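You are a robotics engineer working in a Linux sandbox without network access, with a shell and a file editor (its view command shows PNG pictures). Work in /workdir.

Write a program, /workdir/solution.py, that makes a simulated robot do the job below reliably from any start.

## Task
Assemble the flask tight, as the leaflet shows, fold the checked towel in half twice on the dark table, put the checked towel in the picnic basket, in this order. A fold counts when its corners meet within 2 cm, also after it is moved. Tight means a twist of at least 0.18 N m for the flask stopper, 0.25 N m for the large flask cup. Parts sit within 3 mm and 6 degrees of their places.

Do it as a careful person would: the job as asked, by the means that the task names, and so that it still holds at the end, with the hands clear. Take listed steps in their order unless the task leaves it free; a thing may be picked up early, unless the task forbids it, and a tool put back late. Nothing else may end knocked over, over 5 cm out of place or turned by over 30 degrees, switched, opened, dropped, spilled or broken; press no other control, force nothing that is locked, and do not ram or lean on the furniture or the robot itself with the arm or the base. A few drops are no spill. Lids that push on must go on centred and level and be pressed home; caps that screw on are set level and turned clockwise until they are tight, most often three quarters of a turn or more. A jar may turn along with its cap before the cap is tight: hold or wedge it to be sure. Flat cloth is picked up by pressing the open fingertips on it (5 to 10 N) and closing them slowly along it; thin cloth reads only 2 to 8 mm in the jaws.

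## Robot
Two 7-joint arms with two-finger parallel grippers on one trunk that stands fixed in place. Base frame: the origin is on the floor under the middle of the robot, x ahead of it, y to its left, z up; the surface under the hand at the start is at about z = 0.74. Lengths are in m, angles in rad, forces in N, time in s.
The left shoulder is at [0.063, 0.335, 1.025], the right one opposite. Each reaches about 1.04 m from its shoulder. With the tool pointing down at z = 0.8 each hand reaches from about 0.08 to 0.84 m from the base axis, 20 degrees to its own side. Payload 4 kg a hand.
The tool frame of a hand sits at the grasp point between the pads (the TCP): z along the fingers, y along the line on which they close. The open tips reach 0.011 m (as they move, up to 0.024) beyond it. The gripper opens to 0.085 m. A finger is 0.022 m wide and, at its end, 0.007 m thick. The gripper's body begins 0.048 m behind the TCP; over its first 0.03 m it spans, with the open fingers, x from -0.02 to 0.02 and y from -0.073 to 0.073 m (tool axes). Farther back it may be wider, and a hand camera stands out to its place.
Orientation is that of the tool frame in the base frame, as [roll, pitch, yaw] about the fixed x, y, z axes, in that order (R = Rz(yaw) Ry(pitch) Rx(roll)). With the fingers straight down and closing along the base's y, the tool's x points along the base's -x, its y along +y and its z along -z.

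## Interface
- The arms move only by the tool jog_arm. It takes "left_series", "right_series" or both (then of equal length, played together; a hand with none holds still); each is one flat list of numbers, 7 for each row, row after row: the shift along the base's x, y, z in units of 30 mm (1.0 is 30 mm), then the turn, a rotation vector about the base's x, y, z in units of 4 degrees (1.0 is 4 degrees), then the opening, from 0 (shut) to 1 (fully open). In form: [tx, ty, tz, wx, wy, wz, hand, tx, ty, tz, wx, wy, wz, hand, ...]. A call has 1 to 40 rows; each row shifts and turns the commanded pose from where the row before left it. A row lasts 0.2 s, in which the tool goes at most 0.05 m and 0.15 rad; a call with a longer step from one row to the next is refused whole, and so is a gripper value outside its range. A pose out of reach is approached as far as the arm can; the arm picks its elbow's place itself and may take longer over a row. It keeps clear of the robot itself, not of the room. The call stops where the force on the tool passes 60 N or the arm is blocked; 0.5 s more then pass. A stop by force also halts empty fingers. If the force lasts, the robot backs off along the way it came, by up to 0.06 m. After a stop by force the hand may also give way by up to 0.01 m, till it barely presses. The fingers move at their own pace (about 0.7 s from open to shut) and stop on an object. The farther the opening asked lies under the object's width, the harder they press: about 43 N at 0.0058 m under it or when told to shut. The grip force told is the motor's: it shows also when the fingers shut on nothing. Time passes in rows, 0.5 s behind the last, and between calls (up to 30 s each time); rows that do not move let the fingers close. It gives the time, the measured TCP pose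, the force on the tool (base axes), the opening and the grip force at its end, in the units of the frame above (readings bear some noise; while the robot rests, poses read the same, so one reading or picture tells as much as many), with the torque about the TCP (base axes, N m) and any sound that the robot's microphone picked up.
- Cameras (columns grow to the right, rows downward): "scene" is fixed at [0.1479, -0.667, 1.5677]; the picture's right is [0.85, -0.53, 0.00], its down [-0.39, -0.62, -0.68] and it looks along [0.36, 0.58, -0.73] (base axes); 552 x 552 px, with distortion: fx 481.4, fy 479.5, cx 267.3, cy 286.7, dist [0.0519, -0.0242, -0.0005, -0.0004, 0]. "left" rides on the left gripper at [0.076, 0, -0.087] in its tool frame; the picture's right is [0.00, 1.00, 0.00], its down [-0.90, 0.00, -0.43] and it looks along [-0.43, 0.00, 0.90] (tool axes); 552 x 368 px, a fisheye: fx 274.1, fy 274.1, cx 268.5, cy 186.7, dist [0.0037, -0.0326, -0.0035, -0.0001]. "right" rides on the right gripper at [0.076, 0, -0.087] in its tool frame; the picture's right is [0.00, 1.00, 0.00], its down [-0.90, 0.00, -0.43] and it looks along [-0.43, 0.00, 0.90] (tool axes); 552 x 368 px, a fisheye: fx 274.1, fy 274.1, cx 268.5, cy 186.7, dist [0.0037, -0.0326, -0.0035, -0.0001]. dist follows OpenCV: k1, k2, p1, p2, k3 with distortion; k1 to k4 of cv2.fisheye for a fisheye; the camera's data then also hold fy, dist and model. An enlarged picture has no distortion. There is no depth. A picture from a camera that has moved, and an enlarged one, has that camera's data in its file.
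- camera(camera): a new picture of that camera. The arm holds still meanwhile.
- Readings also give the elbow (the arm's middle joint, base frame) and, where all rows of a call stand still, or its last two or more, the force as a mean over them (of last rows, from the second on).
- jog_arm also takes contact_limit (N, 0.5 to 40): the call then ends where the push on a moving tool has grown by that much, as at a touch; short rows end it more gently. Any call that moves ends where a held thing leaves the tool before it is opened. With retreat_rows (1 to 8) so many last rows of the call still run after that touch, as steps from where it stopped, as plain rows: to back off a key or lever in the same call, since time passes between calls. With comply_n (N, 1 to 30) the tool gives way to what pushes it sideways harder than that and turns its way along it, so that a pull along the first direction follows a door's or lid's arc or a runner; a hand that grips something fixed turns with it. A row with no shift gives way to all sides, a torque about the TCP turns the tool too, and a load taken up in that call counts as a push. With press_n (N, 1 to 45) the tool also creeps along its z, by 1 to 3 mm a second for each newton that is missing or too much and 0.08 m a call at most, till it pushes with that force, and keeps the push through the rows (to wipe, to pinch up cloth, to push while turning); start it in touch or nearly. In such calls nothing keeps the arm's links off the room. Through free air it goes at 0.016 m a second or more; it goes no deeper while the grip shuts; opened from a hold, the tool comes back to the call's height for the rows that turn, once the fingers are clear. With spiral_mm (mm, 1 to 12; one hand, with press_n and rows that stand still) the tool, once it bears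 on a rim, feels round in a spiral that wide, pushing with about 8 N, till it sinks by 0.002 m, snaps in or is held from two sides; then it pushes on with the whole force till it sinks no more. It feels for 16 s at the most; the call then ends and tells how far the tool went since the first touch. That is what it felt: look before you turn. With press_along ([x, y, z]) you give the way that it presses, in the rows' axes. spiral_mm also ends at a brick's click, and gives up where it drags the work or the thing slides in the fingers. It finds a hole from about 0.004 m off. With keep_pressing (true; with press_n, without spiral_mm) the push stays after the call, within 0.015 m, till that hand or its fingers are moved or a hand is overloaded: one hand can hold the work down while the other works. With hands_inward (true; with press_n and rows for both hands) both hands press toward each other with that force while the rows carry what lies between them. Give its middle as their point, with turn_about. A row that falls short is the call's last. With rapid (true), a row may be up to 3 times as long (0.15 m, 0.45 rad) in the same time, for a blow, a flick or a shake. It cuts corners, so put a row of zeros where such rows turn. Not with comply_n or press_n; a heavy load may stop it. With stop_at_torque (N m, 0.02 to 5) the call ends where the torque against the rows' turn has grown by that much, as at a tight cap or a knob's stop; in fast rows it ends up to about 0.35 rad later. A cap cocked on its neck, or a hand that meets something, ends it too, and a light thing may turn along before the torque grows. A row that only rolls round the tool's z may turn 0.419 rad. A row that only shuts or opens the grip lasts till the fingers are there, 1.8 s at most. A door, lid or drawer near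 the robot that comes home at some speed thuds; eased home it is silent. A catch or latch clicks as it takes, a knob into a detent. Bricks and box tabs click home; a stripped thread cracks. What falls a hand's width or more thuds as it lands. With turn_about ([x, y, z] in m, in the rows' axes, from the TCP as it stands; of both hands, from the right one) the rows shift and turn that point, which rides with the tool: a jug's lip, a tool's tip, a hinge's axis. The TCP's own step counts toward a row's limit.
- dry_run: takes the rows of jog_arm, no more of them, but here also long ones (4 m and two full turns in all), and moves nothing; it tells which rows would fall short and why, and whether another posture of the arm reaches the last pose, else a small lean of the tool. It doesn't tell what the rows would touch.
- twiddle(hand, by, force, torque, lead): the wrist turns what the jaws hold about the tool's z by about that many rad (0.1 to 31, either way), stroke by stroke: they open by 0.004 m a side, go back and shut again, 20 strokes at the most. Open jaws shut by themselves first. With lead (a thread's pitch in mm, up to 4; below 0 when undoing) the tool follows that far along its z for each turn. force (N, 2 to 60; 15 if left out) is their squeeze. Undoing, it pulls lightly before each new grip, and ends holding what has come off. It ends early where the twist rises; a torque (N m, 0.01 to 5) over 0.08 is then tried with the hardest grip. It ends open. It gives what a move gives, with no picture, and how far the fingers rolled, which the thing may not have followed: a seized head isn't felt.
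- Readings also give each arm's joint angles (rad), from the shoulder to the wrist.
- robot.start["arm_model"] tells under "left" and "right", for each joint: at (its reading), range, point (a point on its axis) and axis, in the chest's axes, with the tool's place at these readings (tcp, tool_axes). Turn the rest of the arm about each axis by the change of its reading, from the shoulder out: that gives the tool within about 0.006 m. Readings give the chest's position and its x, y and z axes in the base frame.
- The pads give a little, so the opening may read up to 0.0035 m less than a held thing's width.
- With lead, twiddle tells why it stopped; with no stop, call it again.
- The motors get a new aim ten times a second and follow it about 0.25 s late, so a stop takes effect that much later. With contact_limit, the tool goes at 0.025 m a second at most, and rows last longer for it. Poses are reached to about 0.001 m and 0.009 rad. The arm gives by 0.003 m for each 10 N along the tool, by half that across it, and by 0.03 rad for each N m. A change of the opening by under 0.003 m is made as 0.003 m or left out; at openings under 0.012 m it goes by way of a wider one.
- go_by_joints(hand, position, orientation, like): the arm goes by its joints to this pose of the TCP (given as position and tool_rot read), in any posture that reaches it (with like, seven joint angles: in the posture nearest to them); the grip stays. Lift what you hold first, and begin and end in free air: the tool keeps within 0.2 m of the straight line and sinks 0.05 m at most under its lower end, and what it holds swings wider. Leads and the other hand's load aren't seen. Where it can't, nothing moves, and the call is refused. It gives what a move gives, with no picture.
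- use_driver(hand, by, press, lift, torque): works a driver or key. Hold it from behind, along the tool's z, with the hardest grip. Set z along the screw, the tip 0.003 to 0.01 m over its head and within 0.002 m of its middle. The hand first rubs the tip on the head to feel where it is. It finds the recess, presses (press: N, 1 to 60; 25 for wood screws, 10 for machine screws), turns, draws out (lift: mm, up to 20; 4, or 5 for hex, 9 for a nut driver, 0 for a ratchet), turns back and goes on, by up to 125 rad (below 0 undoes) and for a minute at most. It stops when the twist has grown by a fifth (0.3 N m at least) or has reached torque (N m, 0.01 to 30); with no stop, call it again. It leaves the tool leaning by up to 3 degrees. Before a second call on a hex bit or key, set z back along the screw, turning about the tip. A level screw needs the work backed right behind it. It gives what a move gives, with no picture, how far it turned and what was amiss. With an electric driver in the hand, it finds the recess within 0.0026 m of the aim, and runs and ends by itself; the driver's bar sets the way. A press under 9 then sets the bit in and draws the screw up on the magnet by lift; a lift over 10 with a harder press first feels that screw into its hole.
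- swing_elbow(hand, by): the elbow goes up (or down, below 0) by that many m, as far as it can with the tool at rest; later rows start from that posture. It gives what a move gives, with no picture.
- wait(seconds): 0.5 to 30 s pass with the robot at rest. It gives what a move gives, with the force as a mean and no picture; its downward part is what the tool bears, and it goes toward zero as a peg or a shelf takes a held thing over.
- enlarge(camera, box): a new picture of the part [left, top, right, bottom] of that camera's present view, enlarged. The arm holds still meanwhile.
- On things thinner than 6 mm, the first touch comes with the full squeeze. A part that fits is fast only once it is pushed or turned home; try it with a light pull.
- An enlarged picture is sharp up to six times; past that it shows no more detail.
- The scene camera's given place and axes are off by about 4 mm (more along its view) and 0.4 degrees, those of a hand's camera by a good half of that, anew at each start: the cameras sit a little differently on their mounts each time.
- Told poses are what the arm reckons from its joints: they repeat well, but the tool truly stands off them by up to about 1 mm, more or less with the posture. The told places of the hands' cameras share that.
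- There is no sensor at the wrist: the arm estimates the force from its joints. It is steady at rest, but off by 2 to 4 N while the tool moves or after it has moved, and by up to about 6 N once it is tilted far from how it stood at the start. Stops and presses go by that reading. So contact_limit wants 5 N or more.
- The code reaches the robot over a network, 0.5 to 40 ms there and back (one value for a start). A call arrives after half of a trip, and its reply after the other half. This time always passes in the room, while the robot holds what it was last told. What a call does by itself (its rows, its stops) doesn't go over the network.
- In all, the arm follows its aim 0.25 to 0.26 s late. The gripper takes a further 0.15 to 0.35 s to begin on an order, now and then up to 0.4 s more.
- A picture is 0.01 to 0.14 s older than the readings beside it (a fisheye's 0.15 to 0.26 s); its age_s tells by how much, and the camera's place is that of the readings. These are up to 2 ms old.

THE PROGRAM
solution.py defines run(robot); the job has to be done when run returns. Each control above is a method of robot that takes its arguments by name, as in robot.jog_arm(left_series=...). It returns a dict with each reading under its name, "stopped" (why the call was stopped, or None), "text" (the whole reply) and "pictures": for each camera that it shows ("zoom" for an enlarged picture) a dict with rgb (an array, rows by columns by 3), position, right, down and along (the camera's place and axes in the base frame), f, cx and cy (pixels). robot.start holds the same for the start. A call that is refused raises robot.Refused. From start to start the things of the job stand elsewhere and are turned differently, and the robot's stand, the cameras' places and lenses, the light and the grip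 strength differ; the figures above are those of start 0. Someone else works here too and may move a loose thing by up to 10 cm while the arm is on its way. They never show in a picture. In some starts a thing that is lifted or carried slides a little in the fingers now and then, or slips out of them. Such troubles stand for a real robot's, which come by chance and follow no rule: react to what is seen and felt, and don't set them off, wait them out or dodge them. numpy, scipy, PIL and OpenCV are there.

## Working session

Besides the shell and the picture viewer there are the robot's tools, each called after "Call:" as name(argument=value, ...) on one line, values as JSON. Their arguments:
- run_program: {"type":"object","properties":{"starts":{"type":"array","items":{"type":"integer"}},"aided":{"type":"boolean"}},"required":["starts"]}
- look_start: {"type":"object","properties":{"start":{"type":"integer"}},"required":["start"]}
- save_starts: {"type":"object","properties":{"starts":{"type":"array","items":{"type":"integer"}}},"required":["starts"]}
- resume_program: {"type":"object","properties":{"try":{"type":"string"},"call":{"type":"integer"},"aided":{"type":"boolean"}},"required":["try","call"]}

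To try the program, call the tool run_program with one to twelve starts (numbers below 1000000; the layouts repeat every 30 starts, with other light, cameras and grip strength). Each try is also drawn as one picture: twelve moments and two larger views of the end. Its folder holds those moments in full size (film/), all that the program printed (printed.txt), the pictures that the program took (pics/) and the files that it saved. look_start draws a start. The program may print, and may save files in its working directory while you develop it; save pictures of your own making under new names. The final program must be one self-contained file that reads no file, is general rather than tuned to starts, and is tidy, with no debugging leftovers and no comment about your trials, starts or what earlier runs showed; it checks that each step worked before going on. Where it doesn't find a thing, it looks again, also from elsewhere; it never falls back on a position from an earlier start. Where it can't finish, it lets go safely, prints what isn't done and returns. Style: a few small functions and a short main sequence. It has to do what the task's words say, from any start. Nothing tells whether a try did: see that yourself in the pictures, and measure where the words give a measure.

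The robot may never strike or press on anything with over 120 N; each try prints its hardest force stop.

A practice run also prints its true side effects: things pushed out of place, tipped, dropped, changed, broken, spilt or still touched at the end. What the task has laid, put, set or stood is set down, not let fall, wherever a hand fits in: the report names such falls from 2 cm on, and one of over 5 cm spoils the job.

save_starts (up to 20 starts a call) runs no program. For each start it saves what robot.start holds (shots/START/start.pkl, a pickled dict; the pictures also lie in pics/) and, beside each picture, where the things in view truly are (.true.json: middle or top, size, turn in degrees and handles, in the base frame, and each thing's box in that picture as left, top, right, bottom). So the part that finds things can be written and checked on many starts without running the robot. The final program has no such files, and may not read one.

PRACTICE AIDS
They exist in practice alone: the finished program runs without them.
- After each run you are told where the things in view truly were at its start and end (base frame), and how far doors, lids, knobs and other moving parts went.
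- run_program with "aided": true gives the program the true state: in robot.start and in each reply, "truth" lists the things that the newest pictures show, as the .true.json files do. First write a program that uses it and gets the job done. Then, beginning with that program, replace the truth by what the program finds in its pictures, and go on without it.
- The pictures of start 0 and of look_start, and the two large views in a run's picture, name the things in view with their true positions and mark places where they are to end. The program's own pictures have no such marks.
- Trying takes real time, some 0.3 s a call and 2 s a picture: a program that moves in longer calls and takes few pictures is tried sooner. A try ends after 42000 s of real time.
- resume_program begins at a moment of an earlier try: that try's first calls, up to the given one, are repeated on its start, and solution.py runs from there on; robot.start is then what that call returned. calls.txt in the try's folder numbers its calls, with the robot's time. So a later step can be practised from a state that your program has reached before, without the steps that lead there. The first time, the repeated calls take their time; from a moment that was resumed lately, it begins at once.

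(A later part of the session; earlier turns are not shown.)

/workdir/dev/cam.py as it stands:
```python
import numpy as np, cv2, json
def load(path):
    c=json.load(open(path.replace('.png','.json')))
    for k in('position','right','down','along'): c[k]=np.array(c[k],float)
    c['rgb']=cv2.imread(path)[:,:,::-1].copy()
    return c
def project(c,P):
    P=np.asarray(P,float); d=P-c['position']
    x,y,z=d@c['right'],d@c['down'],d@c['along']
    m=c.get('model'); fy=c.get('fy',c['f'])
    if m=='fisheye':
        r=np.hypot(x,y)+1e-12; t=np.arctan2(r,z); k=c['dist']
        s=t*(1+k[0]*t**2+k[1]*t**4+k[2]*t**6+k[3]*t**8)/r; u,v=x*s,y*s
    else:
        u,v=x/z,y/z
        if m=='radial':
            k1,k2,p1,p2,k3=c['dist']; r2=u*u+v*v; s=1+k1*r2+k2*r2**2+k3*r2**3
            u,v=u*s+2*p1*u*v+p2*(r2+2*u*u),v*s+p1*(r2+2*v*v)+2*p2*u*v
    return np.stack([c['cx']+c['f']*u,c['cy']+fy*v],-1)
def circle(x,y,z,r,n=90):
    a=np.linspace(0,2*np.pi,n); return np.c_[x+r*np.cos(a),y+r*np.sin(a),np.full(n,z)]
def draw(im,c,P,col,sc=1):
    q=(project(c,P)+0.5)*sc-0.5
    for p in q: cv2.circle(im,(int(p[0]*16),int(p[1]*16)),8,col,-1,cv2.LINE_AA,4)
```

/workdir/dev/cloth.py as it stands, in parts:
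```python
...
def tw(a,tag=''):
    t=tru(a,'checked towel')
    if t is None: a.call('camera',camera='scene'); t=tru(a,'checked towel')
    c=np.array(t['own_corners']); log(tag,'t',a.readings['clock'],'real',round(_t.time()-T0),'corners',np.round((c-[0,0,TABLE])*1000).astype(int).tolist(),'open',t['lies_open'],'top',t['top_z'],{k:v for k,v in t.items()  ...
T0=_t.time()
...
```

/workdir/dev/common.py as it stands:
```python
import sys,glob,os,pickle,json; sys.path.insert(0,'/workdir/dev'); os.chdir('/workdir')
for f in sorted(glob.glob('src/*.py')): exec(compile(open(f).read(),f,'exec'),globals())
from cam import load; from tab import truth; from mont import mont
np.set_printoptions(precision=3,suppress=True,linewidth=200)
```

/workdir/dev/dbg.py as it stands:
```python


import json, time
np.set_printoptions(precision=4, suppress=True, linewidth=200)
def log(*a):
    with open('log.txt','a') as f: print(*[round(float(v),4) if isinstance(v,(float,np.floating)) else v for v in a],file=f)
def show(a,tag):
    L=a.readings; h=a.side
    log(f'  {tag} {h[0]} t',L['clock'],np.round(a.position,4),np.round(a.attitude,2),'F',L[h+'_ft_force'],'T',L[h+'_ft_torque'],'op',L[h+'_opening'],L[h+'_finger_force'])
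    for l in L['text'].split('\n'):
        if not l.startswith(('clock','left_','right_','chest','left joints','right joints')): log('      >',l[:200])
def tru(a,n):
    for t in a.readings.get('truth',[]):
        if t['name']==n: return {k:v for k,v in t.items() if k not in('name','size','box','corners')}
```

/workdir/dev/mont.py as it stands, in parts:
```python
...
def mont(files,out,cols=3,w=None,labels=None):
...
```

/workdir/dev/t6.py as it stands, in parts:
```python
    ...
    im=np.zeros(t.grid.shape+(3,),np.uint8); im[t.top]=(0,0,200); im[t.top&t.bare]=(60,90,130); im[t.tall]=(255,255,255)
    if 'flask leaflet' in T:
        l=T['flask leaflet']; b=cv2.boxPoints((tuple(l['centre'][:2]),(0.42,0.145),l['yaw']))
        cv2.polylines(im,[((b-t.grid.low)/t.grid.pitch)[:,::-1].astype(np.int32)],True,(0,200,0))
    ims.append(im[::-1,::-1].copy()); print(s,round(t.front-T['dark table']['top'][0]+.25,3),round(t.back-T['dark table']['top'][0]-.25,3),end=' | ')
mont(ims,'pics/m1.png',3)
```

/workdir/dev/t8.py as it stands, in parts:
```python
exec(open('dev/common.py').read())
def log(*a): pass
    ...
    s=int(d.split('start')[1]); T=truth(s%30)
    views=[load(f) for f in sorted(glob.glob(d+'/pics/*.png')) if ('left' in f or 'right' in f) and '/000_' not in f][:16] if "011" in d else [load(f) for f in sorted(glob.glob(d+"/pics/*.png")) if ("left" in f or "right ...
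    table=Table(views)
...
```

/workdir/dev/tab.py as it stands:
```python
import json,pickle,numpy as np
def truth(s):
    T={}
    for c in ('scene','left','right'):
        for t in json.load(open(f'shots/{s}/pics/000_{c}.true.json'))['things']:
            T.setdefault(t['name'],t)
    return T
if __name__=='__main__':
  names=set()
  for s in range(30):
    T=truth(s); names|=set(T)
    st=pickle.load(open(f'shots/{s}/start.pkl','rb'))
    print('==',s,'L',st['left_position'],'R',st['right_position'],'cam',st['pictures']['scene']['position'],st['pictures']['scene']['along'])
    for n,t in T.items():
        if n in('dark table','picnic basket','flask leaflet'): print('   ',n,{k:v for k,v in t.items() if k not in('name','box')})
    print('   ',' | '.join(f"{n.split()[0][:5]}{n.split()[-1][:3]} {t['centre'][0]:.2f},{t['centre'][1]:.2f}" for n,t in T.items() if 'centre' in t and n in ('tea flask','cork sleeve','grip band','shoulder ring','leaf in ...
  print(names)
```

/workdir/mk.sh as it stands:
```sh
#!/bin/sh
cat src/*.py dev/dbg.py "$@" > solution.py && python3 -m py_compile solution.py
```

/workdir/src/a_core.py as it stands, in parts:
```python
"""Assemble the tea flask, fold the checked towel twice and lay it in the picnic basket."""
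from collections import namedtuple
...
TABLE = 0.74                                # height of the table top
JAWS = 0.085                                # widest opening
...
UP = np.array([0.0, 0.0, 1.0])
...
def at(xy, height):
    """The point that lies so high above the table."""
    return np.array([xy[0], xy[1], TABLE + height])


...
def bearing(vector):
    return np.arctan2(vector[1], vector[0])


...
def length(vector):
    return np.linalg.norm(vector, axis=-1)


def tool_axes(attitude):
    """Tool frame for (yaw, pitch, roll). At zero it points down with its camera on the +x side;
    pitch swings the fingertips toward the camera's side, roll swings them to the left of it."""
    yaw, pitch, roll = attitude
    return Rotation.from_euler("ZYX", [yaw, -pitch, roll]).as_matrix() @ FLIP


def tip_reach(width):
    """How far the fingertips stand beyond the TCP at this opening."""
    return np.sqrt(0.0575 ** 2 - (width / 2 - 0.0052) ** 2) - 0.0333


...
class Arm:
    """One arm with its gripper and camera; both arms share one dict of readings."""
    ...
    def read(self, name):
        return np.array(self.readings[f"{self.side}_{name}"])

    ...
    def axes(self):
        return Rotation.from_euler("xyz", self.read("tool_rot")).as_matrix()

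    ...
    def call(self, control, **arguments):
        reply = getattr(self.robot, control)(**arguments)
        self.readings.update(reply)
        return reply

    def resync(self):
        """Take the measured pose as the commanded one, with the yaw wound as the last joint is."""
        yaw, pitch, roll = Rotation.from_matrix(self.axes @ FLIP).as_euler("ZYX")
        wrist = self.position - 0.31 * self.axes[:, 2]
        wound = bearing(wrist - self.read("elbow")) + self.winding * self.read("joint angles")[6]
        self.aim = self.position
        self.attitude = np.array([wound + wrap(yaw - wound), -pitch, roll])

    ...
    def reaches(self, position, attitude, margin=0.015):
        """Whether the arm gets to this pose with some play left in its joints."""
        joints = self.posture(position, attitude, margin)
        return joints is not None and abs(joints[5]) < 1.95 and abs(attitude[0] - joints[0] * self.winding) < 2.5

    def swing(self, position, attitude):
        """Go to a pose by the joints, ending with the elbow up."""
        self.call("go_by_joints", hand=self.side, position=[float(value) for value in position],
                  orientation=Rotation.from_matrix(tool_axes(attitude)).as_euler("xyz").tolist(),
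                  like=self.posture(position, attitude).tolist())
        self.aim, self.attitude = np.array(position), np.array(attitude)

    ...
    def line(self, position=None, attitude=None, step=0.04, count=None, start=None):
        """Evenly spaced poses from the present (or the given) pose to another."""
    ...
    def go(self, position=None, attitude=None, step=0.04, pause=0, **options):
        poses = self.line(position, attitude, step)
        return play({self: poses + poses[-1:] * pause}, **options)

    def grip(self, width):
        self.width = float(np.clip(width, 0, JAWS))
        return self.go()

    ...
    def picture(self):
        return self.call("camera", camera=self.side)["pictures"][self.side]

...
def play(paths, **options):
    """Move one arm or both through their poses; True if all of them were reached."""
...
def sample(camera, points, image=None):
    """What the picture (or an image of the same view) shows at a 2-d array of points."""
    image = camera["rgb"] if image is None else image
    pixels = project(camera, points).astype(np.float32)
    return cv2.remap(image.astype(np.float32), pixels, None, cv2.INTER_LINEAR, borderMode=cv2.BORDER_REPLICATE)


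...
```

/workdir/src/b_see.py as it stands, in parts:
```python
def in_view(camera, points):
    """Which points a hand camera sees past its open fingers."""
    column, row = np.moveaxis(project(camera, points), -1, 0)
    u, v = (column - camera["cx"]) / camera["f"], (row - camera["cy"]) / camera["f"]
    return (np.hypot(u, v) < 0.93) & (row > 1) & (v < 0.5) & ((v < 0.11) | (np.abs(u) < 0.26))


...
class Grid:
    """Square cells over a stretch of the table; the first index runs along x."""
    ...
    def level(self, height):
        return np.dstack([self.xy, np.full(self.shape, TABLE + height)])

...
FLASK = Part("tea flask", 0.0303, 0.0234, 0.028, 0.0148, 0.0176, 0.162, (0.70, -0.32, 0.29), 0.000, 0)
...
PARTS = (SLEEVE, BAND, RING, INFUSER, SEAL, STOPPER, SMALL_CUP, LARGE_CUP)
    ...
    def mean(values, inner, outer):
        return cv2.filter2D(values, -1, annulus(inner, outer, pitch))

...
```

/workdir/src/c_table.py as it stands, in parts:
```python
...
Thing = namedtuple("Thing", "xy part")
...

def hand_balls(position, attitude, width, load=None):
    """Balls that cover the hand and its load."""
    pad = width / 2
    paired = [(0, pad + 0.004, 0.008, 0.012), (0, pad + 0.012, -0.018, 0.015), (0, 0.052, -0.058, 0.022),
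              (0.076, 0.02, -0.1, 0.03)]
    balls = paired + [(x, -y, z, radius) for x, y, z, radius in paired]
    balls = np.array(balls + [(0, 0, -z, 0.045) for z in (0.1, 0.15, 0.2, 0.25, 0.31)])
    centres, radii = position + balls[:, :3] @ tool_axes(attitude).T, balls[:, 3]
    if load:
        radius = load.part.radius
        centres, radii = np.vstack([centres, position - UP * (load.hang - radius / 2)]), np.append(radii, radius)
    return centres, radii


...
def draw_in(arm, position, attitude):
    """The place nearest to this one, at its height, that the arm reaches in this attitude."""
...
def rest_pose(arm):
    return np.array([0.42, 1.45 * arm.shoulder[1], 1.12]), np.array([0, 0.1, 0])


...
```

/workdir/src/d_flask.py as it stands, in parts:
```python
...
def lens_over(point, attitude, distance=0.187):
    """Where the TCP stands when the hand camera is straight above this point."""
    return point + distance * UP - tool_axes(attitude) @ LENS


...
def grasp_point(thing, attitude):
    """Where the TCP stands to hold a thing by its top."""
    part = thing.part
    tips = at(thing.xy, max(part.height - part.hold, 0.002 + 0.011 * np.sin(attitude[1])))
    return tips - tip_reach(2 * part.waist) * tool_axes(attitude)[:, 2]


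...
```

View /workdir/pics/m.png

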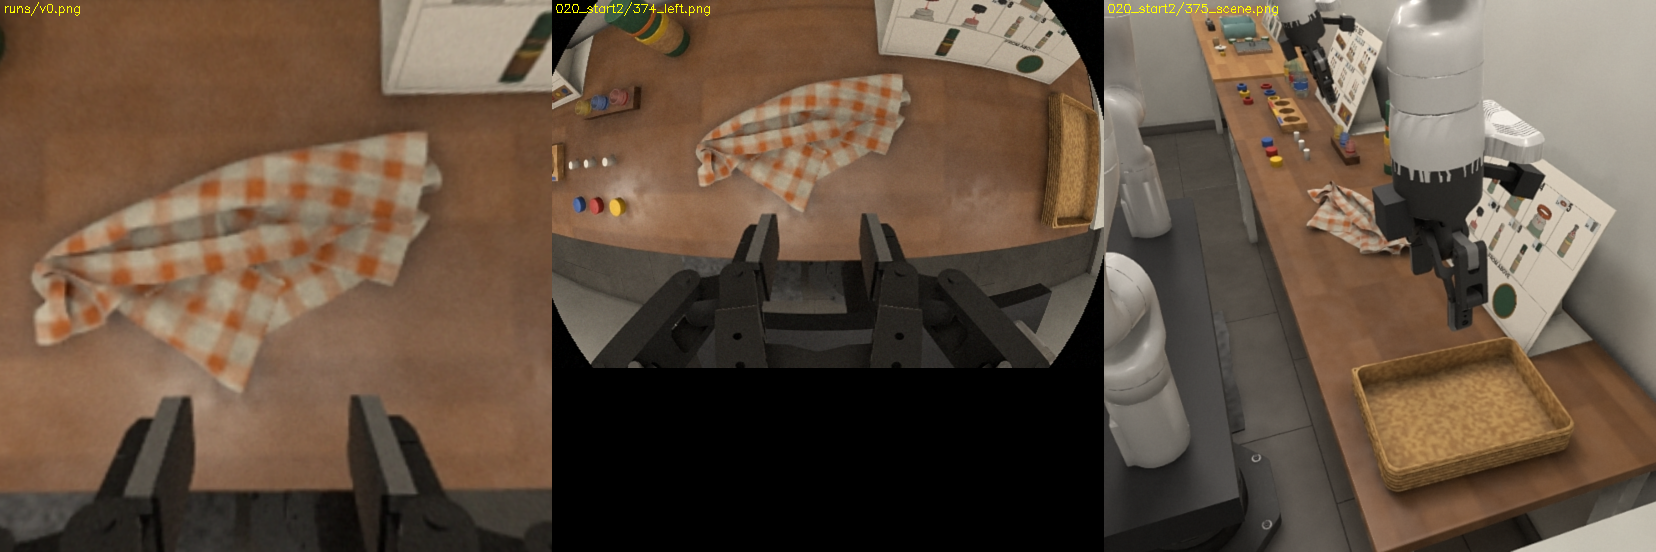

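```bash
cd /workdir && cat > dev/t9.py <<'E'
exec(open('dev/common.py').read())
for s in range(30):
    T=truth(s); t=T['dark table']['top']; b=T.get('picnic basket'); w=T['checked towel']; l=T.get('flask leaflet')
    c=np.array(w['own_corners'])
    print(s,'tab',t[:2],'bask',b and (np.round(np.array(b['top'][:2])-t[:2],2),b['yaw']),'towel',np.round(np.array(w['centre'][:2])-t[:2],2),'leaf',l and np.round(np.array(l['centre'][:2])-t[:2],2),'z',((c[:,2]-.74)*1000).astype(int),'d',[int(1000*length(c[i]-c[j])) for i,j in((0,1),(1,2),(2,3),(3,0),(1,3))],w['lies_open'])
ims=[];lab=[]
for d in sorted(glob.glob('runs/011_start*')):
    s=int(d.split('start')[1]); w=truth(s)['checked towel']; xy=np.array(w['centre'][:2])
    vs=[load(f) for f in sorted(glob.glob(d+'/pics/*.png')) if 'scene' not in f]
    g=Grid(xy-0.18,xy+0.18,0.001); vs=[v for v in vs if in_view(v,g.level(0.03)[::20,::20]).mean()>0.8]
    if not vs: continue
    v=min(vs,key=lambda v:length(v['position'][:2]-xy))
    im=sample(v,g.level(0.025)).astype(np.uint8)[::-1,::-1,::-1].copy()
    for k,c in enumerate(w['own_corners']):
        c=np.array(c); p=v['position']+(c-v['position'])*(TABLE+0.025-v['position'][2])/(c[2]-v['position'][2])
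        q=(xy+0.18-p[:2])*1000; cv2.circle(im,(int(q[1]),int(q[0])),4,(255,0,0),1); cv2.putText(im,str(k),(int(q[1])+5,int(q[0])),0,0.4,(255,0,0),1)
    ims.append(im); lab.append(str(s))
mont(ims,'pics/m.png',4,None,lab)
E
python3 dev/t9.py; nproc; free -g | head -2
```

```text
0 tab [0.63, 0.46] bask (array([-0.08, -0.84]), -97.0) towel [-0.11 -0.54] leaf None z [ 1 40 55  1] d [135, 104, 141, 85, 213] 0.22
1 tab [0.53, 0.16] bask (array([-0.03, -0.85]), -90.0) towel [-0.12 -0.54] leaf [ 0.18 -0.51] z [ 1  8 49  1] d [177, 118, 145, 71, 246] 0.27
2 tab [0.58, 0.41] bask (array([-0.07, -0.84]), -93.0) towel [-0.03 -0.54] leaf [ 0.18 -0.55] z [ 1 32 58  1] d [158, 104, 161, 95, 252] 0.23
3 tab [0.53, 0.46] bask (array([-0.06, -0.8 ]), -86.0) towel [-0.09 -0.5 ] leaf [ 0.18 -0.53] z [ 1 12 57  1] d [127, 86, 153, 72, 198] 0.24
4 tab [0.58, 0.41] bask (array([-0.08, -0.82]), -81.0) towel [-0.12 -0.52] leaf [ 0.18 -0.52] z [ 1 39 65  1] d [124, 78, 168, 87, 206] 0.24
5 tab [0.58, 0.51] bask (array([-0.  , -0.87]), -95.0) towel [-0.11 -0.58] leaf [ 0.19 -0.5 ] z [ 1  9 51  1] d [141, 107, 161, 101, 242] 0.25
6 tab [0.58, 0.41] bask (array([ 0.01, -0.86]), -95.0) towel [-0.1  -0.59] leaf [ 0.15 -0.5 ] z [ 1  1 44  1] d [185, 130, 149, 88, 265] 0.25
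7 tab [0.63, 0.46] bask (array([-0.08, -0.83]), -86.0) towel [-0.06 -0.55] leaf [ 0.18 -0.52] z [ 1 36 63  1] d [133, 99, 141, 77, 207] 0.22
8 tab [0.58, 0.51] bask (array([-0.08, -0.82]), -87.0) towel [-0.04 -0.54] leaf None z [ 1 34 56  1] d [127, 96, 137, 91, 216] 0.22
9 tab [0.58, 0.41] bask (array([-0.02, -0.83]), -90.0) towel [-0.05 -0.58] leaf [ 0.18 -0.49] z [ 1 36 53  1] d [179, 117, 134, 68, 241] 0.25
10 tab [0.58, 0.61] bask (array([ 0.03, -0.85]), -87.0) towel [-0.11 -0.51] leaf [ 0.12 -0.51] z [ 1 38 55  1] d [104, 57, 152, 99, 195] 0.24
11 tab [0.58, 0.41] bask (array([-0.03, -0.87]), -95.0) towel [-0.06 -0.55] leaf [ 0.19 -0.52] z [ 1 32 61  1] d [121, 96, 162, 101, 215] 0.25
12 tab [0.53, 0.46] bask (array([-0.04, -0.84]), -83.0) towel [-0.12 -0.55] leaf [ 0.17 -0.46] z [ 1 45 66  1] d [162, 113, 161, 103, 261] 0.25
13 tab [0.63, 0.56] bask (array([ 0.03, -0.84]), -84.0) towel [-0.04 -0.55] leaf [ 0.14 -0.44] z [ 1 37 54  1] d [116, 53, 130, 93, 170] 0.27
14 tab [0.58, 0.51] bask (array([-0.08, -0.88]), -88.0) towel [-0.05 -0.57] leaf None z [ 1 41 70  1] d [107, 107, 164, 107, 206] 0.26
15 tab [0.63, 0.36] bask (array([-0.06, -0.86]), -91.0) towel [-0.12 -0.57] leaf [ 0.16 -0.52] z [ 1 20 50  1] d [161, 128, 143, 94, 255] 0.25
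16 tab [0.53, 0.36] bask (array([-0.09, -0.84]), -92.0) towel [-0.08 -0.6 ] leaf [ 0.18 -0.52] z [ 1  1 69  1] d [171, 145, 162, 105, 275] 0.27
17 tab [0.53, 0.36] bask (array([-0.09, -0.85]), -86.0) towel [-0.04 -0.57] leaf [ 0.18 -0.52] z [ 1  5 73  1] d [155, 144, 160, 110, 265] 0.26
18 tab [0.58, 0.31] bask (array([-0.04, -0.84]), -80.0) towel [-0.06 -0.54] leaf [ 0.16 -0.48] z [ 1 15 41  1] d [174, 105, 144, 82, 239] 0.24
19 tab [0.53, 0.36] bask (array([ 0.01, -0.78]), -86.0) towel [-0.08 -0.58] leaf [ 0.13 -0.42] z [ 1 35 58  1] d [122, 95, 136, 88, 208] 0.24
20 tab [0.58, 0.41] bask (array([-0.07, -0.86]), -92.0) towel [-0.1  -0.59] leaf [ 0.18 -0.52] z [ 1  1 68  1] d [173, 130, 159, 88, 256] 0.26
21 tab [0.58, 0.01] bask (array([-0.05, -0.87]), -90.0) towel [-0.11 -0.56] leaf [ 0.18 -0.52] z [ 1 52 63  1] d [150, 98, 153, 73, 218] 0.25
22 tab [0.68, 0.31] bask (array([-0.09, -0.76]), -95.0) towel [-0.08 -0.55] leaf None z [ 1  1 57  1] d [183, 133, 141, 69, 247] 0.25
23 tab [0.58, 0.41] bask (array([ 0.03, -0.86]), -89.0) towel [-0.04 -0.58] leaf [ 0.16 -0.48] z [ 1  5 66  1] d [180, 136, 141, 74, 243] 0.24
24 tab [0.58, 0.41] bask (array([-0.07, -0.84]), -93.0) towel [-0.07 -0.58] leaf [ 0.18 -0.54] z [ 3 47 47  1] d [159, 99, 134, 91, 227] 0.22
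25 tab [0.53, 0.36] bask (array([-0.02, -0.86]), -91.0) towel [-0.07 -0.59] leaf [ 0.18 -0.52] z [ 1  9 54  1] d [144, 114, 164, 102, 246] 0.25
26 tab [0.53, 0.36] bask (array([-0.09, -0.88]), -92.0) towel [-0.11 -0.57] leaf [ 0.18 -0.5 ] z [ 1 41 56  1] d [123, 86, 136, 90, 204] 0.26
27 tab [0.63, 0.46] bask (array([-0.08, -0.87]), -96.0) towel [-0.07 -0.55] leaf [ 0.13 -0.52] z [ 1 25 67  1] d [122, 98, 157, 102, 219] 0.24
28 tab [0.58, 0.31] bask (array([-0.04, -0.85]), -100.0) towel [-0.1  -0.58] leaf None z [ 1  9 50  1] d [168, 116, 144, 76, 242] 0.25
29 tab [0.48, 0.21] bask (array([-0.05, -0.81]), -90.0) towel [-0.09 -0.56] leaf [ 0.18 -0.52] z [ 1  1 74  1] d [182, 143, 153, 69, 243] 0.26
2
               total        used        free      shared  buff/cache   available
Mem:               3           0           3           0           0           3
```

View /workdir/pics/m.png

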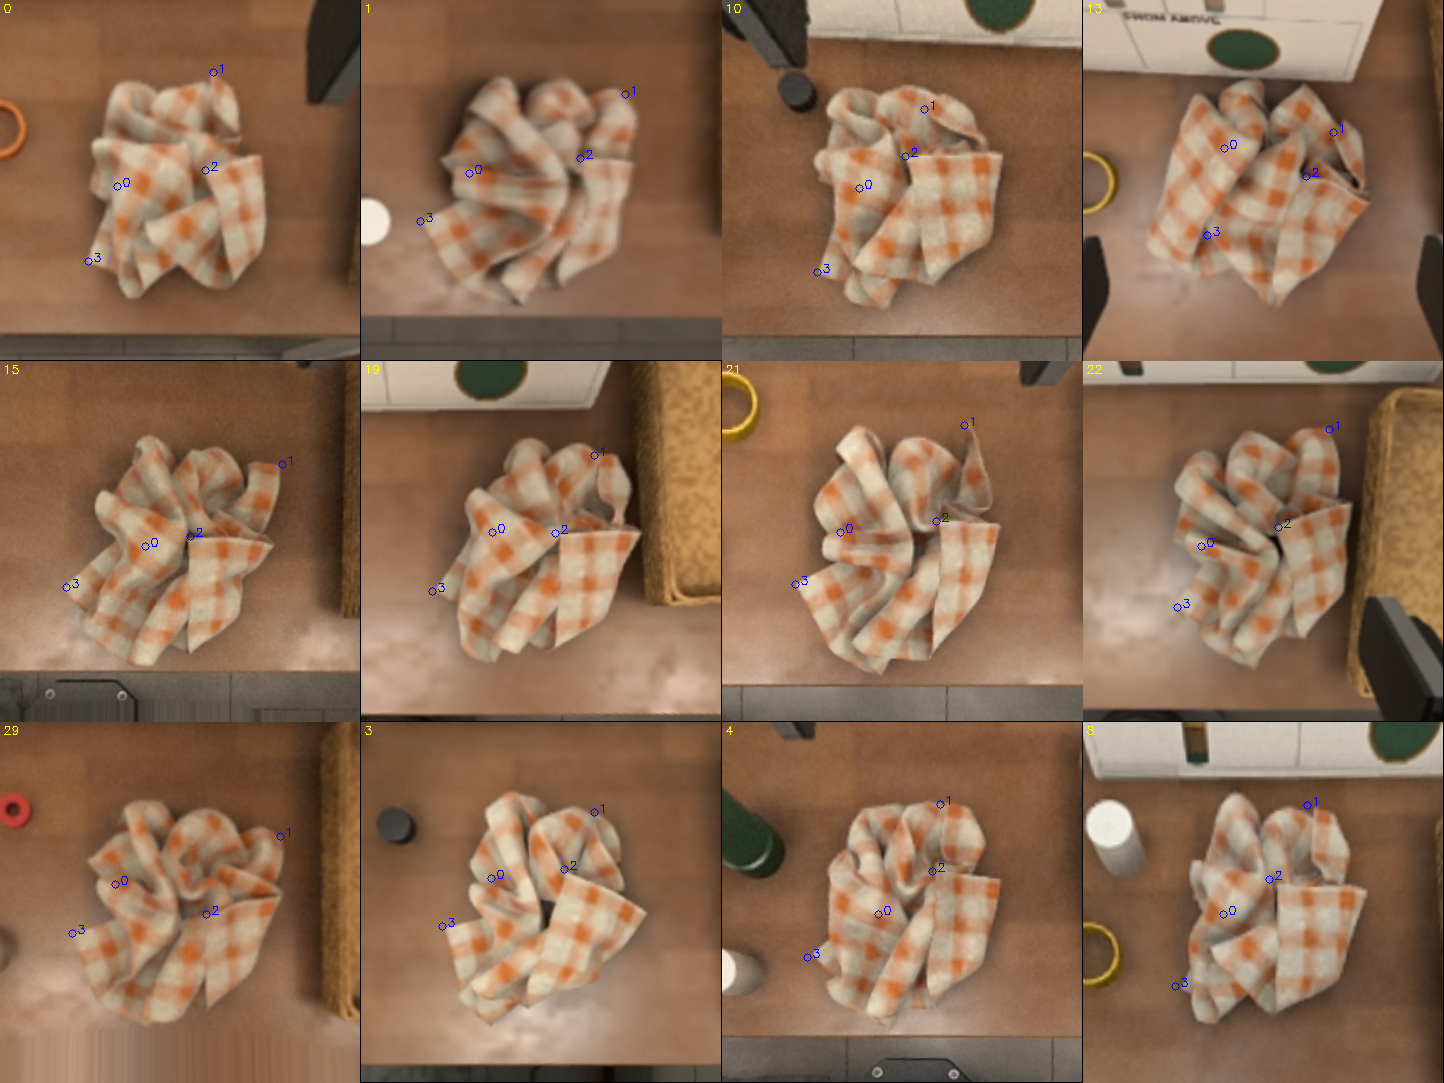

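```bash
cd /workdir && cat runs/018_start2/log.txt runs/019_start2/log.txt | cut -c1-260; tail -20 runs/018_start2/solution.py; tail -12 runs/019_start2/solution.py; python3 -c "import mujoco" ; pip list 2>/dev/null | head -30
```

```text
 t 504.4 real 1093 corners [[534, -98, 1], [655, -196, 32], [568, -145, 58], [458, -41, 1]] open 0.23 top 0.809 {}
  touch l t 514.4 [ 0.4759 -0.0605  0.7649] [-0.79 -0.    0.  ] F [1.3, 1.6, 1.7] T [-0.27, 0.16, 0.05] op 0.0453 0.3
      > stopped in row 1 (left hand): the force on the tool changed by as much as was asked; the commanded pose now lies on the row's line, as far along as the tool got
  pinched l t 522.1 [ 0.476  -0.0625  0.7673] [-0.8   0.01 -0.01] F [-1.3, 0.7, 6.9] T [-0.08, 0.14, -0.12] op 0.0084 9.7
lift t 523.6 real 1156 corners [[534, -98, 1], [656, -199, 31], [518, -135, 36], [492, -26, 54]] open 0.25 top 0.846 {}
hang t 527.2 real 1174 corners [[513, 40, 200], [561, 7, 2], [450, 76, 82], [483, 83, 405]] open 0.12 top 1.188 {}
  hang l t 527.2 [0.4974 0.0433 1.2036] [-0.06 -0.    0.01] F [0.6, 0.2, -1.3] T [-0.02, 0.12, -0.11] op 0.0021 27.2
      > taken
laid t 533.9 real 140 corners [[475, 265, 2], [577, 47, 1], [438, 185, 1], [508, 437, 1]] open 0.4 top 0.792 {}
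released t 540.0 real 148 corners [[475, 265, 1], [577, 47, 1], [438, 185, 1], [509, 438, 1]] open 0.4 top 0.792 {}
  touch l t 545.9 [0.569  0.0703 0.7643] [ 1.86 -0.   -0.  ] F [0.1, 0.8, 0.6] T [-0.03, 0.13, 0.05] op 0.0399 0.5
      > stopped in row 1 (left hand): the force on the tool changed by as much as was asked; the commanded pose now lies on the row's line, as far along as the tool got
  pinched l t 550.2 [0.5701 0.0689 0.7655] [ 1.87 -0.   -0.01] F [0.9, 0.0, 7.0] T [-0.08, 0.22, -0.05] op 0.0024 28.1
lift t 551.7 real 180 corners [[475, 261, 1], [571, 46, 81], [438, 185, 1], [514, 438, 1]] open 0.36 top 0.85 {}
hang t 556.5 real 205 corners [[512, 159, 162], [442, 160, 467], [490, 145, 258], [533, 231, 90]] open 0.12 top 1.245 {}
  hang l t 556.5 [0.4584 0.1525 1.255 ] [0.  0.3 0. ] F [-0.4, -0.4, -0.6] T [0.12, -0.02, 0.0] op 0.0024 27.9
      > taken
def pinch(a,xy,att,width=0.045,force=7,h=0.03):
    a.width=width; z=tool_axes(att)[:,2]; p=at(xy,0)-tip_reach(width)*z+0.011*abs(np.sin(att[1]))*UP
    a.go(p+max(h,0.08)*UP,att); a.go(p+0.012*UP); a.go(p-0.004*UP,contact_limit=6); show(a,'touch')
    rows=[]
    for w in list(np.linspace(width,0,9)[1:])+[0,0]: rows+=[0,0,0,0,0,0,float(w/JAWS)]
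    a.call('jog_arm',**{a.side+'_series':rows},press_n=force,press_along=[0,0,-1]); a.width=0; a.resync(); show(a,'pinched')
def top_view(a,xy,name,d=0.45):
    att=np.array([0,0.3,0]); a.go(at(a.aim,max(a.aim[2]-TABLE,0.3))); a.go(draw_in(a,lens_over(at(xy,0),att,d),att),att,pause=3); v=a.picture()
    g=Grid(np.array(xy)-0.25,np.array(xy)+0.25,0.001); im=sample(v,g.level(0.002)).astype(np.uint8)[::-1,::-1,::-1]; cv2.imwrite(name+'.png',im); return v
def arms_of(robot):
    R=dict(robot.start); return Arm(robot,'left',R),Arm(robot,'right',R)
def run(robot):
    L,R=arms_of(robot)
    xy=np.array([0.51,0.285]); h=0.202-0.03+0.02
    L.width=JAWS; L.go(at(xy,0.26),(0,0,0)); L.go(at(xy,h)); L.grip(0); L.go(at(xy,h+0.015)); L.go(at([0.73,0.44],h+0.015),step=0.02); L.go(at([0.73,0.44],h-0.003),contact_limit=6); L.grip(JAWS); L.go(L.aim+0.08*UP)
    c=scene(L); top_view(L,[0.5,-0.08],'v0')
    d=np.array([0.547,-0.132])-c[3,:2]; d/=length(d)
    pinch(L,c[3,:2]+0.025*d,(bearing(d),0,0)); L.picture()
    L.go(L.aim+0.1*UP,step=0.02); scene(L,'lift'); L.picture()
    L.go(at([0.5,0.05],0.5),(0,0,0),step=0.03,pause=5); scene(L,'hang'); show(L,'hang'); L.picture()
    g=Grid(np.array(xy)-0.25,np.array(xy)+0.25,0.001); im=sample(v,g.level(0.002)).astype(np.uint8)[::-1,::-1,::-1]; cv2.imwrite(name+'.png',im); return v
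def arms_of(robot):
    R=dict(robot.start); return Arm(robot,'left',R),Arm(robot,'right',R)
def run(robot):
    L,R=arms_of(robot); L.width=0
    R.go([0.4,-0.55,1.12])
    L.go(at([0.5,0.1],0.42),(0,0,0),step=0.02); L.go(at([0.5,0.42],0.04),step=0.025); c=scene(L,'laid'); L.grip(0.04); L.go(L.aim+0.06*UP)
    top_view(L,[0.52,0.2],'v0'); c=scene(L,'released')
    k=np.argmin(c[:,1]); d=np.array([0.5,0.3])-c[k,:2]; d/=length(d)
    pinch(L,c[k,:2]+0.025*d,(bearing(d),0,0),width=0.04); L.picture()
    L.go(L.aim+0.1*UP,step=0.02); scene(L,'lift'); L.picture()
    L.go(at([0.46,0.15],0.52),(0,0.3,0),step=0.03,pause=5); scene(L,'hang'); show(L,'hang'); L.picture()
```

View /workdir/runs/019_start2/film.png

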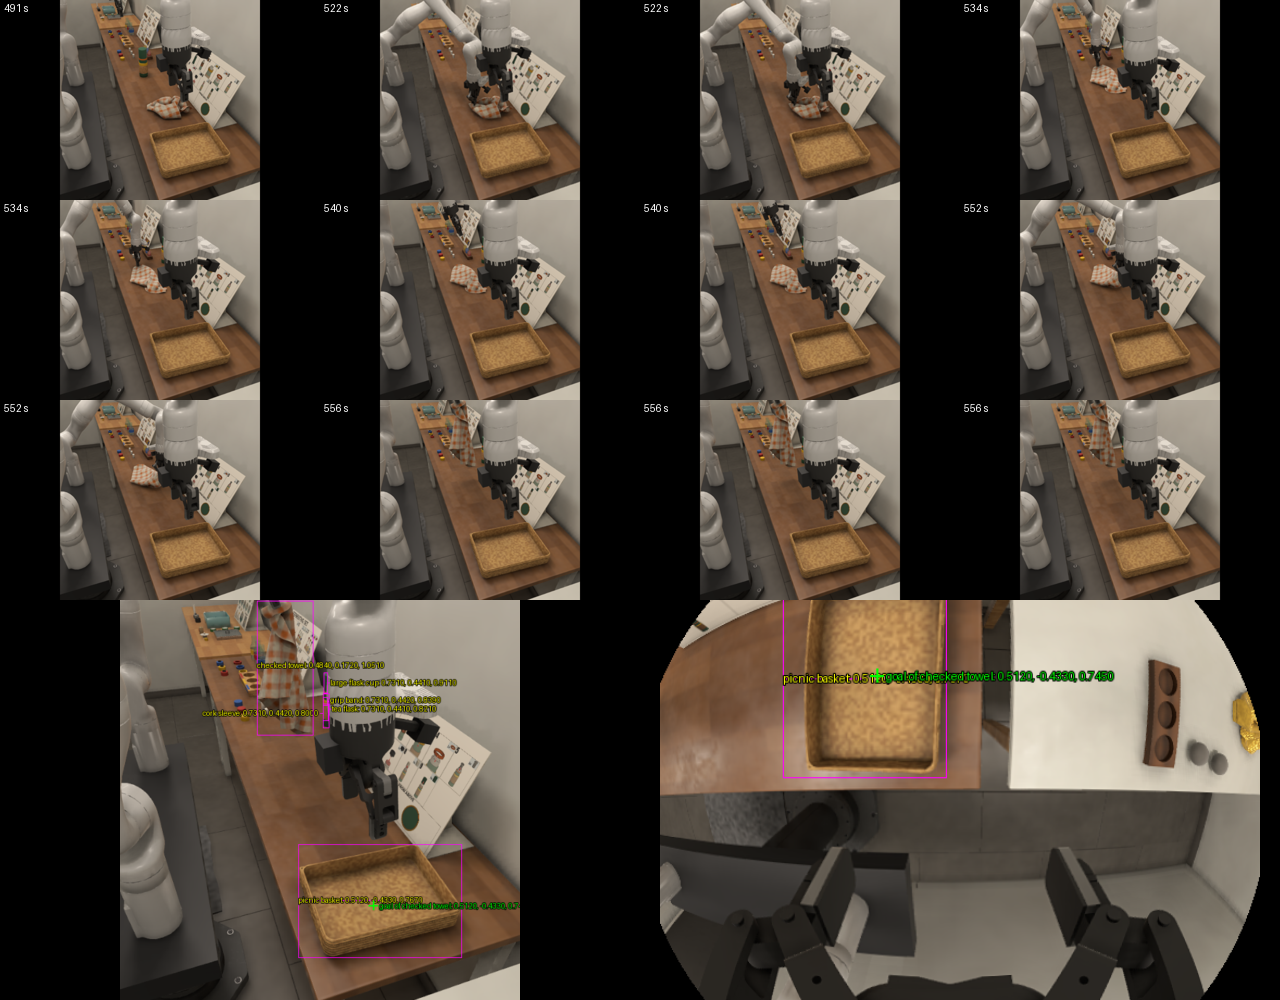

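```bash
cd /workdir
python3 - <<'E' > dev/layouts.py
import sys; sys.path.insert(0,'dev')
from tab import truth
D={}
for s in range(30):
    T=truth(s); l=T.get('flask leaflet'); t=T['dark table']['top']
    D[s]=dict(table=t[:2],basket=T['picnic basket']['top'][:2]+[T['picnic basket']['yaw']],leaf=l['centre'][:2] if l else [round(t[0]+.18,3),round(t[1]-.52,3)],parts={n:T[n]['centre'][:2] for n in ('tea flask','cork sleeve','grip band','shoulder ring','leaf infuser','stopper seal','small flask cup','flask stopper','large flask cup') if n in T})
print('LAYOUTS=',D)
E
cat > dev/cloth.py <<'E'

import time as _t
T0=_t.time()
def tw(a,tag=''):
    t=tru(a,'checked towel')
    if t is None: log(tag,'no truth'); return None
    c=np.array(t['own_corners']); log(tag,'t',a.readings['clock'],'real',round(_t.time()-T0),'corners',np.round((c-[0,0,TABLE])*1000).astype(int).tolist(),'open',t['lies_open'],'top',t['top_z'],{k:v for k,v in t.items() if k not in('centre','own_corners','lies_open','top_z')}); return c
def scene(a,tag=''):
    a.call('camera',camera='scene'); return tw(a,tag)
def arms_of(robot):
    R=dict(robot.start); return Arm(robot,'left',R),Arm(robot,'right',R)
def which(a):
    a.call('camera',camera='scene'); b=tru(a,'picnic basket')['top']
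    return min(LAYOUTS,key=lambda s:length(np.array(LAYOUTS[s]['basket'][:2])-b[:2]))
def lean_for(a,p,yaw=None,least=0.0):
    yaw=bearing(p-a.shoulder) if yaw is None else yaw
    for pitch in np.arange(least,1.2,0.02):
        if a.reaches(p,(yaw,pitch,0)): break
    return np.array([yaw,pitch,0])
def prelude(arms):
    s=which(arms[0]); Y=LAYOUTS[s]; cx,cy=Y['table']; log('layout',s,Y['table'])
    play({a:a.line([0.42,a.aim[1],1.15]) for a in arms})
    for a in arms: a.swing(*rest_pose(a))
    k=0
    for part in (FLASK,*PARTS):
        arms[0].call('camera',camera='scene') if part.name not in Y['parts'] else 0
        xy=Y['parts'].get(part.name) or (tru(arms[0],part.name) or {}).get('centre')
        if xy is None: continue
        xy=np.array(xy[:2])
        if xy[0]>cx+0.17 or xy[1]>cy+0.12: continue
        a=arms[0] if length(xy-arms[0].shoulder[:2])<0.85 else arms[1]
        for b in arms:
            if b is not a and length(b.aim-rest_pose(b)[0])>0.01: b.go(*rest_pose(b))
        att=lean_for(a,at(xy,0.03)); g=grasp_point(Thing(xy,part),att); a.width=JAWS
        up=draw_in(a,at(g,max(0.2,g[2]-TABLE+0.05)),att)
        a.go(at(a.aim,max(a.aim[2]-TABLE,0.23)))
        p=a.line(up,att,step=0.045); play({a:p+a.line(g,att,start=p[-1],step=0.045)}); a.grip(0)
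        if a is arms[0]: to=np.array([cx+0.2-0.07*(k%3),cy+0.17+0.07*(k//3)]) if part is not FLASK else np.array([cx+0.2,cy+0.08])
        else: to=np.array([cx+0.2,cy-0.2])
        k+=part is not FLASK
        att2=lean_for(a,at(to,0.1)); e=grasp_point(Thing(to,part),att2)+0.01*UP
        p=a.line(up+0.04*UP*(part is FLASK),att,step=0.045); p+=a.line(draw_in(a,e+0.14*UP,att2),att2,start=p[-1],step=0.045); p+=a.line(e+(0 if part is FLASK else 0.05)*UP,att2,start=p[-1],step=0.045)
        play({a:p}); a.grip(JAWS)
    for a in arms: a.go(draw_in(a,at(a.aim,0.3),a.attitude)); a.go(*rest_pose(a)); a.swing(*rest_pose(a))
    log('prelude done',arms[0].readings['clock'],round(_t.time()-T0))
    return s
def tips(xy,h,att,width=0.0):
    return at(xy,h+0.011*abs(np.sin(att[1])))-tip_reach(width)*tool_axes(att)[:,2]
def pinch(a,xy,att,width=0.04,force=7,h=0.08):
    a.width=width; p=tips(xy,0,att,width)
    a.go(p+h*UP,att); a.go(p+0.012*UP); a.go(p-0.004*UP,contact_limit=6); show(a,'touch')
    rows=[]
    for w in list(np.linspace(width,0,9)[1:])+[0,0]: rows+=[0,0,0,0,0,0,float(w/JAWS)]
    a.call('jog_arm',**{a.side+'_series':rows},press_n=force,press_along=[0,0,-1]); a.width=0; a.resync(); a.grip(0); show(a,'pinched')
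def top_view(a,xy,name,d=0.45):
    att=np.array([0,0.3,0]); a.go(draw_in(a,at(a.aim,max(a.aim[2]-TABLE,0.2)),a.attitude)); a.go(draw_in(a,lens_over(at(xy,0),att,d),att),att,pause=3); v=a.picture()
    g=Grid(np.array(xy)-0.28,np.array(xy)+0.28,0.001); im=sample(v,g.level(0.002)).astype(np.uint8)[::-1,::-1,::-1].copy()
    c=tw(a,name)
    for k,p in enumerate([] if c is None else c):
        q=(np.array(xy)+0.28-p[:2])*1000; cv2.circle(im,(int(q[1]),int(q[0])),4,(255,0,0),1); cv2.putText(im,str(k),(int(q[1])+5,int(q[0])),0,0.4,(255,0,0),1)
    cv2.imwrite(name+'.png',im); return c
def both(arms,places,h,step=0.03,pause=0,yaws=(None,None),**o):
    """both hands' tips to these xy at height h"""
    goals=[]
    for a,xy,yaw in zip(arms,places,yaws):
        att=lean_for(a,at(xy,h+0.024),a.attitude[0] if yaw is None else yaw); goals.append((tips(xy,h,att),att))
    n=max(len(a.line(*g,step=step)) for a,g in zip(arms,goals))
    return play({a:(lambda p:p+p[-1:]*pause)(a.line(*g,count=n)) for a,g in zip(arms,goals)},**o)
def tip_xy(a): return (a.position+tip_reach(0)*a.axes[:,2])[:2]
E
cat > dev/x6.py <<'E'
def run(robot):
    arms=L,R=arms_of(robot); s=prelude(arms); cx,cy=LAYOUTS[s]['table']; front=cx-0.25
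    scene(L); mid=np.array(tru(L,'checked towel')['centre'][:2])
    c=top_view(R,mid,'v0'); R.go(*rest_pose(R))
    d=mid-c[3,:2]; d/=length(d); p=c[3,:2]+0.018*d
    pinch(L,p,lean_for(L,at(p,0.03),-0.5),width=0.03,h=0.1)
    L.go(L.aim+[0,0.08,0.04],step=0.02); L.go(attitude=L.attitude*[0,1,1]); c=scene(L,'drawn')
    p=c[2,:2]+[-0.018,-0.018]
    pinch(R,p,lean_for(R,at(p,0.03),0.0),width=0.03,h=0.12); scene(L,'both')
    yc=cy-0.3
    both(arms,[tip_xy(L),tip_xy(R)],0.12)
    both(arms,[(front+0.12,yc+0.11),(front+0.12,yc-0.11)],0.38,pause=3); scene(L,'up'); show(L,'up'); show(R,'up')
    both(arms,[(front+0.12,yc+0.19),(front+0.12,yc-0.19)],0.38,contact_limit=5); show(L,'taut'); show(R,'taut'); scene(L,'taut')
    w=length(tip_xy(L)-tip_xy(R))/2-0.004; log('span',2*w); yc=cy-0.13
    row=lambda x:[(x,yc+w),(x,yc-w)]
    both(arms,row(front-0.03),0.38,pause=3); scene(L,'front'); both(arms,row(front-0.03),0.22); scene(L,'lowered')
    both(arms,row(front+0.15),0.08); both(arms,row(front+0.37),0.02,step=0.02); both(arms,row(front+0.37),0.008); scene(L,'laid'); show(L,'laid'); show(R,'laid')
    for a in arms: a.width=0.04
    play({a:a.line() for a in arms}); play({a:a.line(a.aim+[0,0,0.05],step=0.02) for a in arms}); both(arms,row(front+0.25),0.2)
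    R.go(*rest_pose(R)); L.width=JAWS; top_view(L,[front+0.2,yc],'v1')
E
./mk.sh dev/layouts.py dev/cloth.py dev/x6.py
```

```text
(no output)
```

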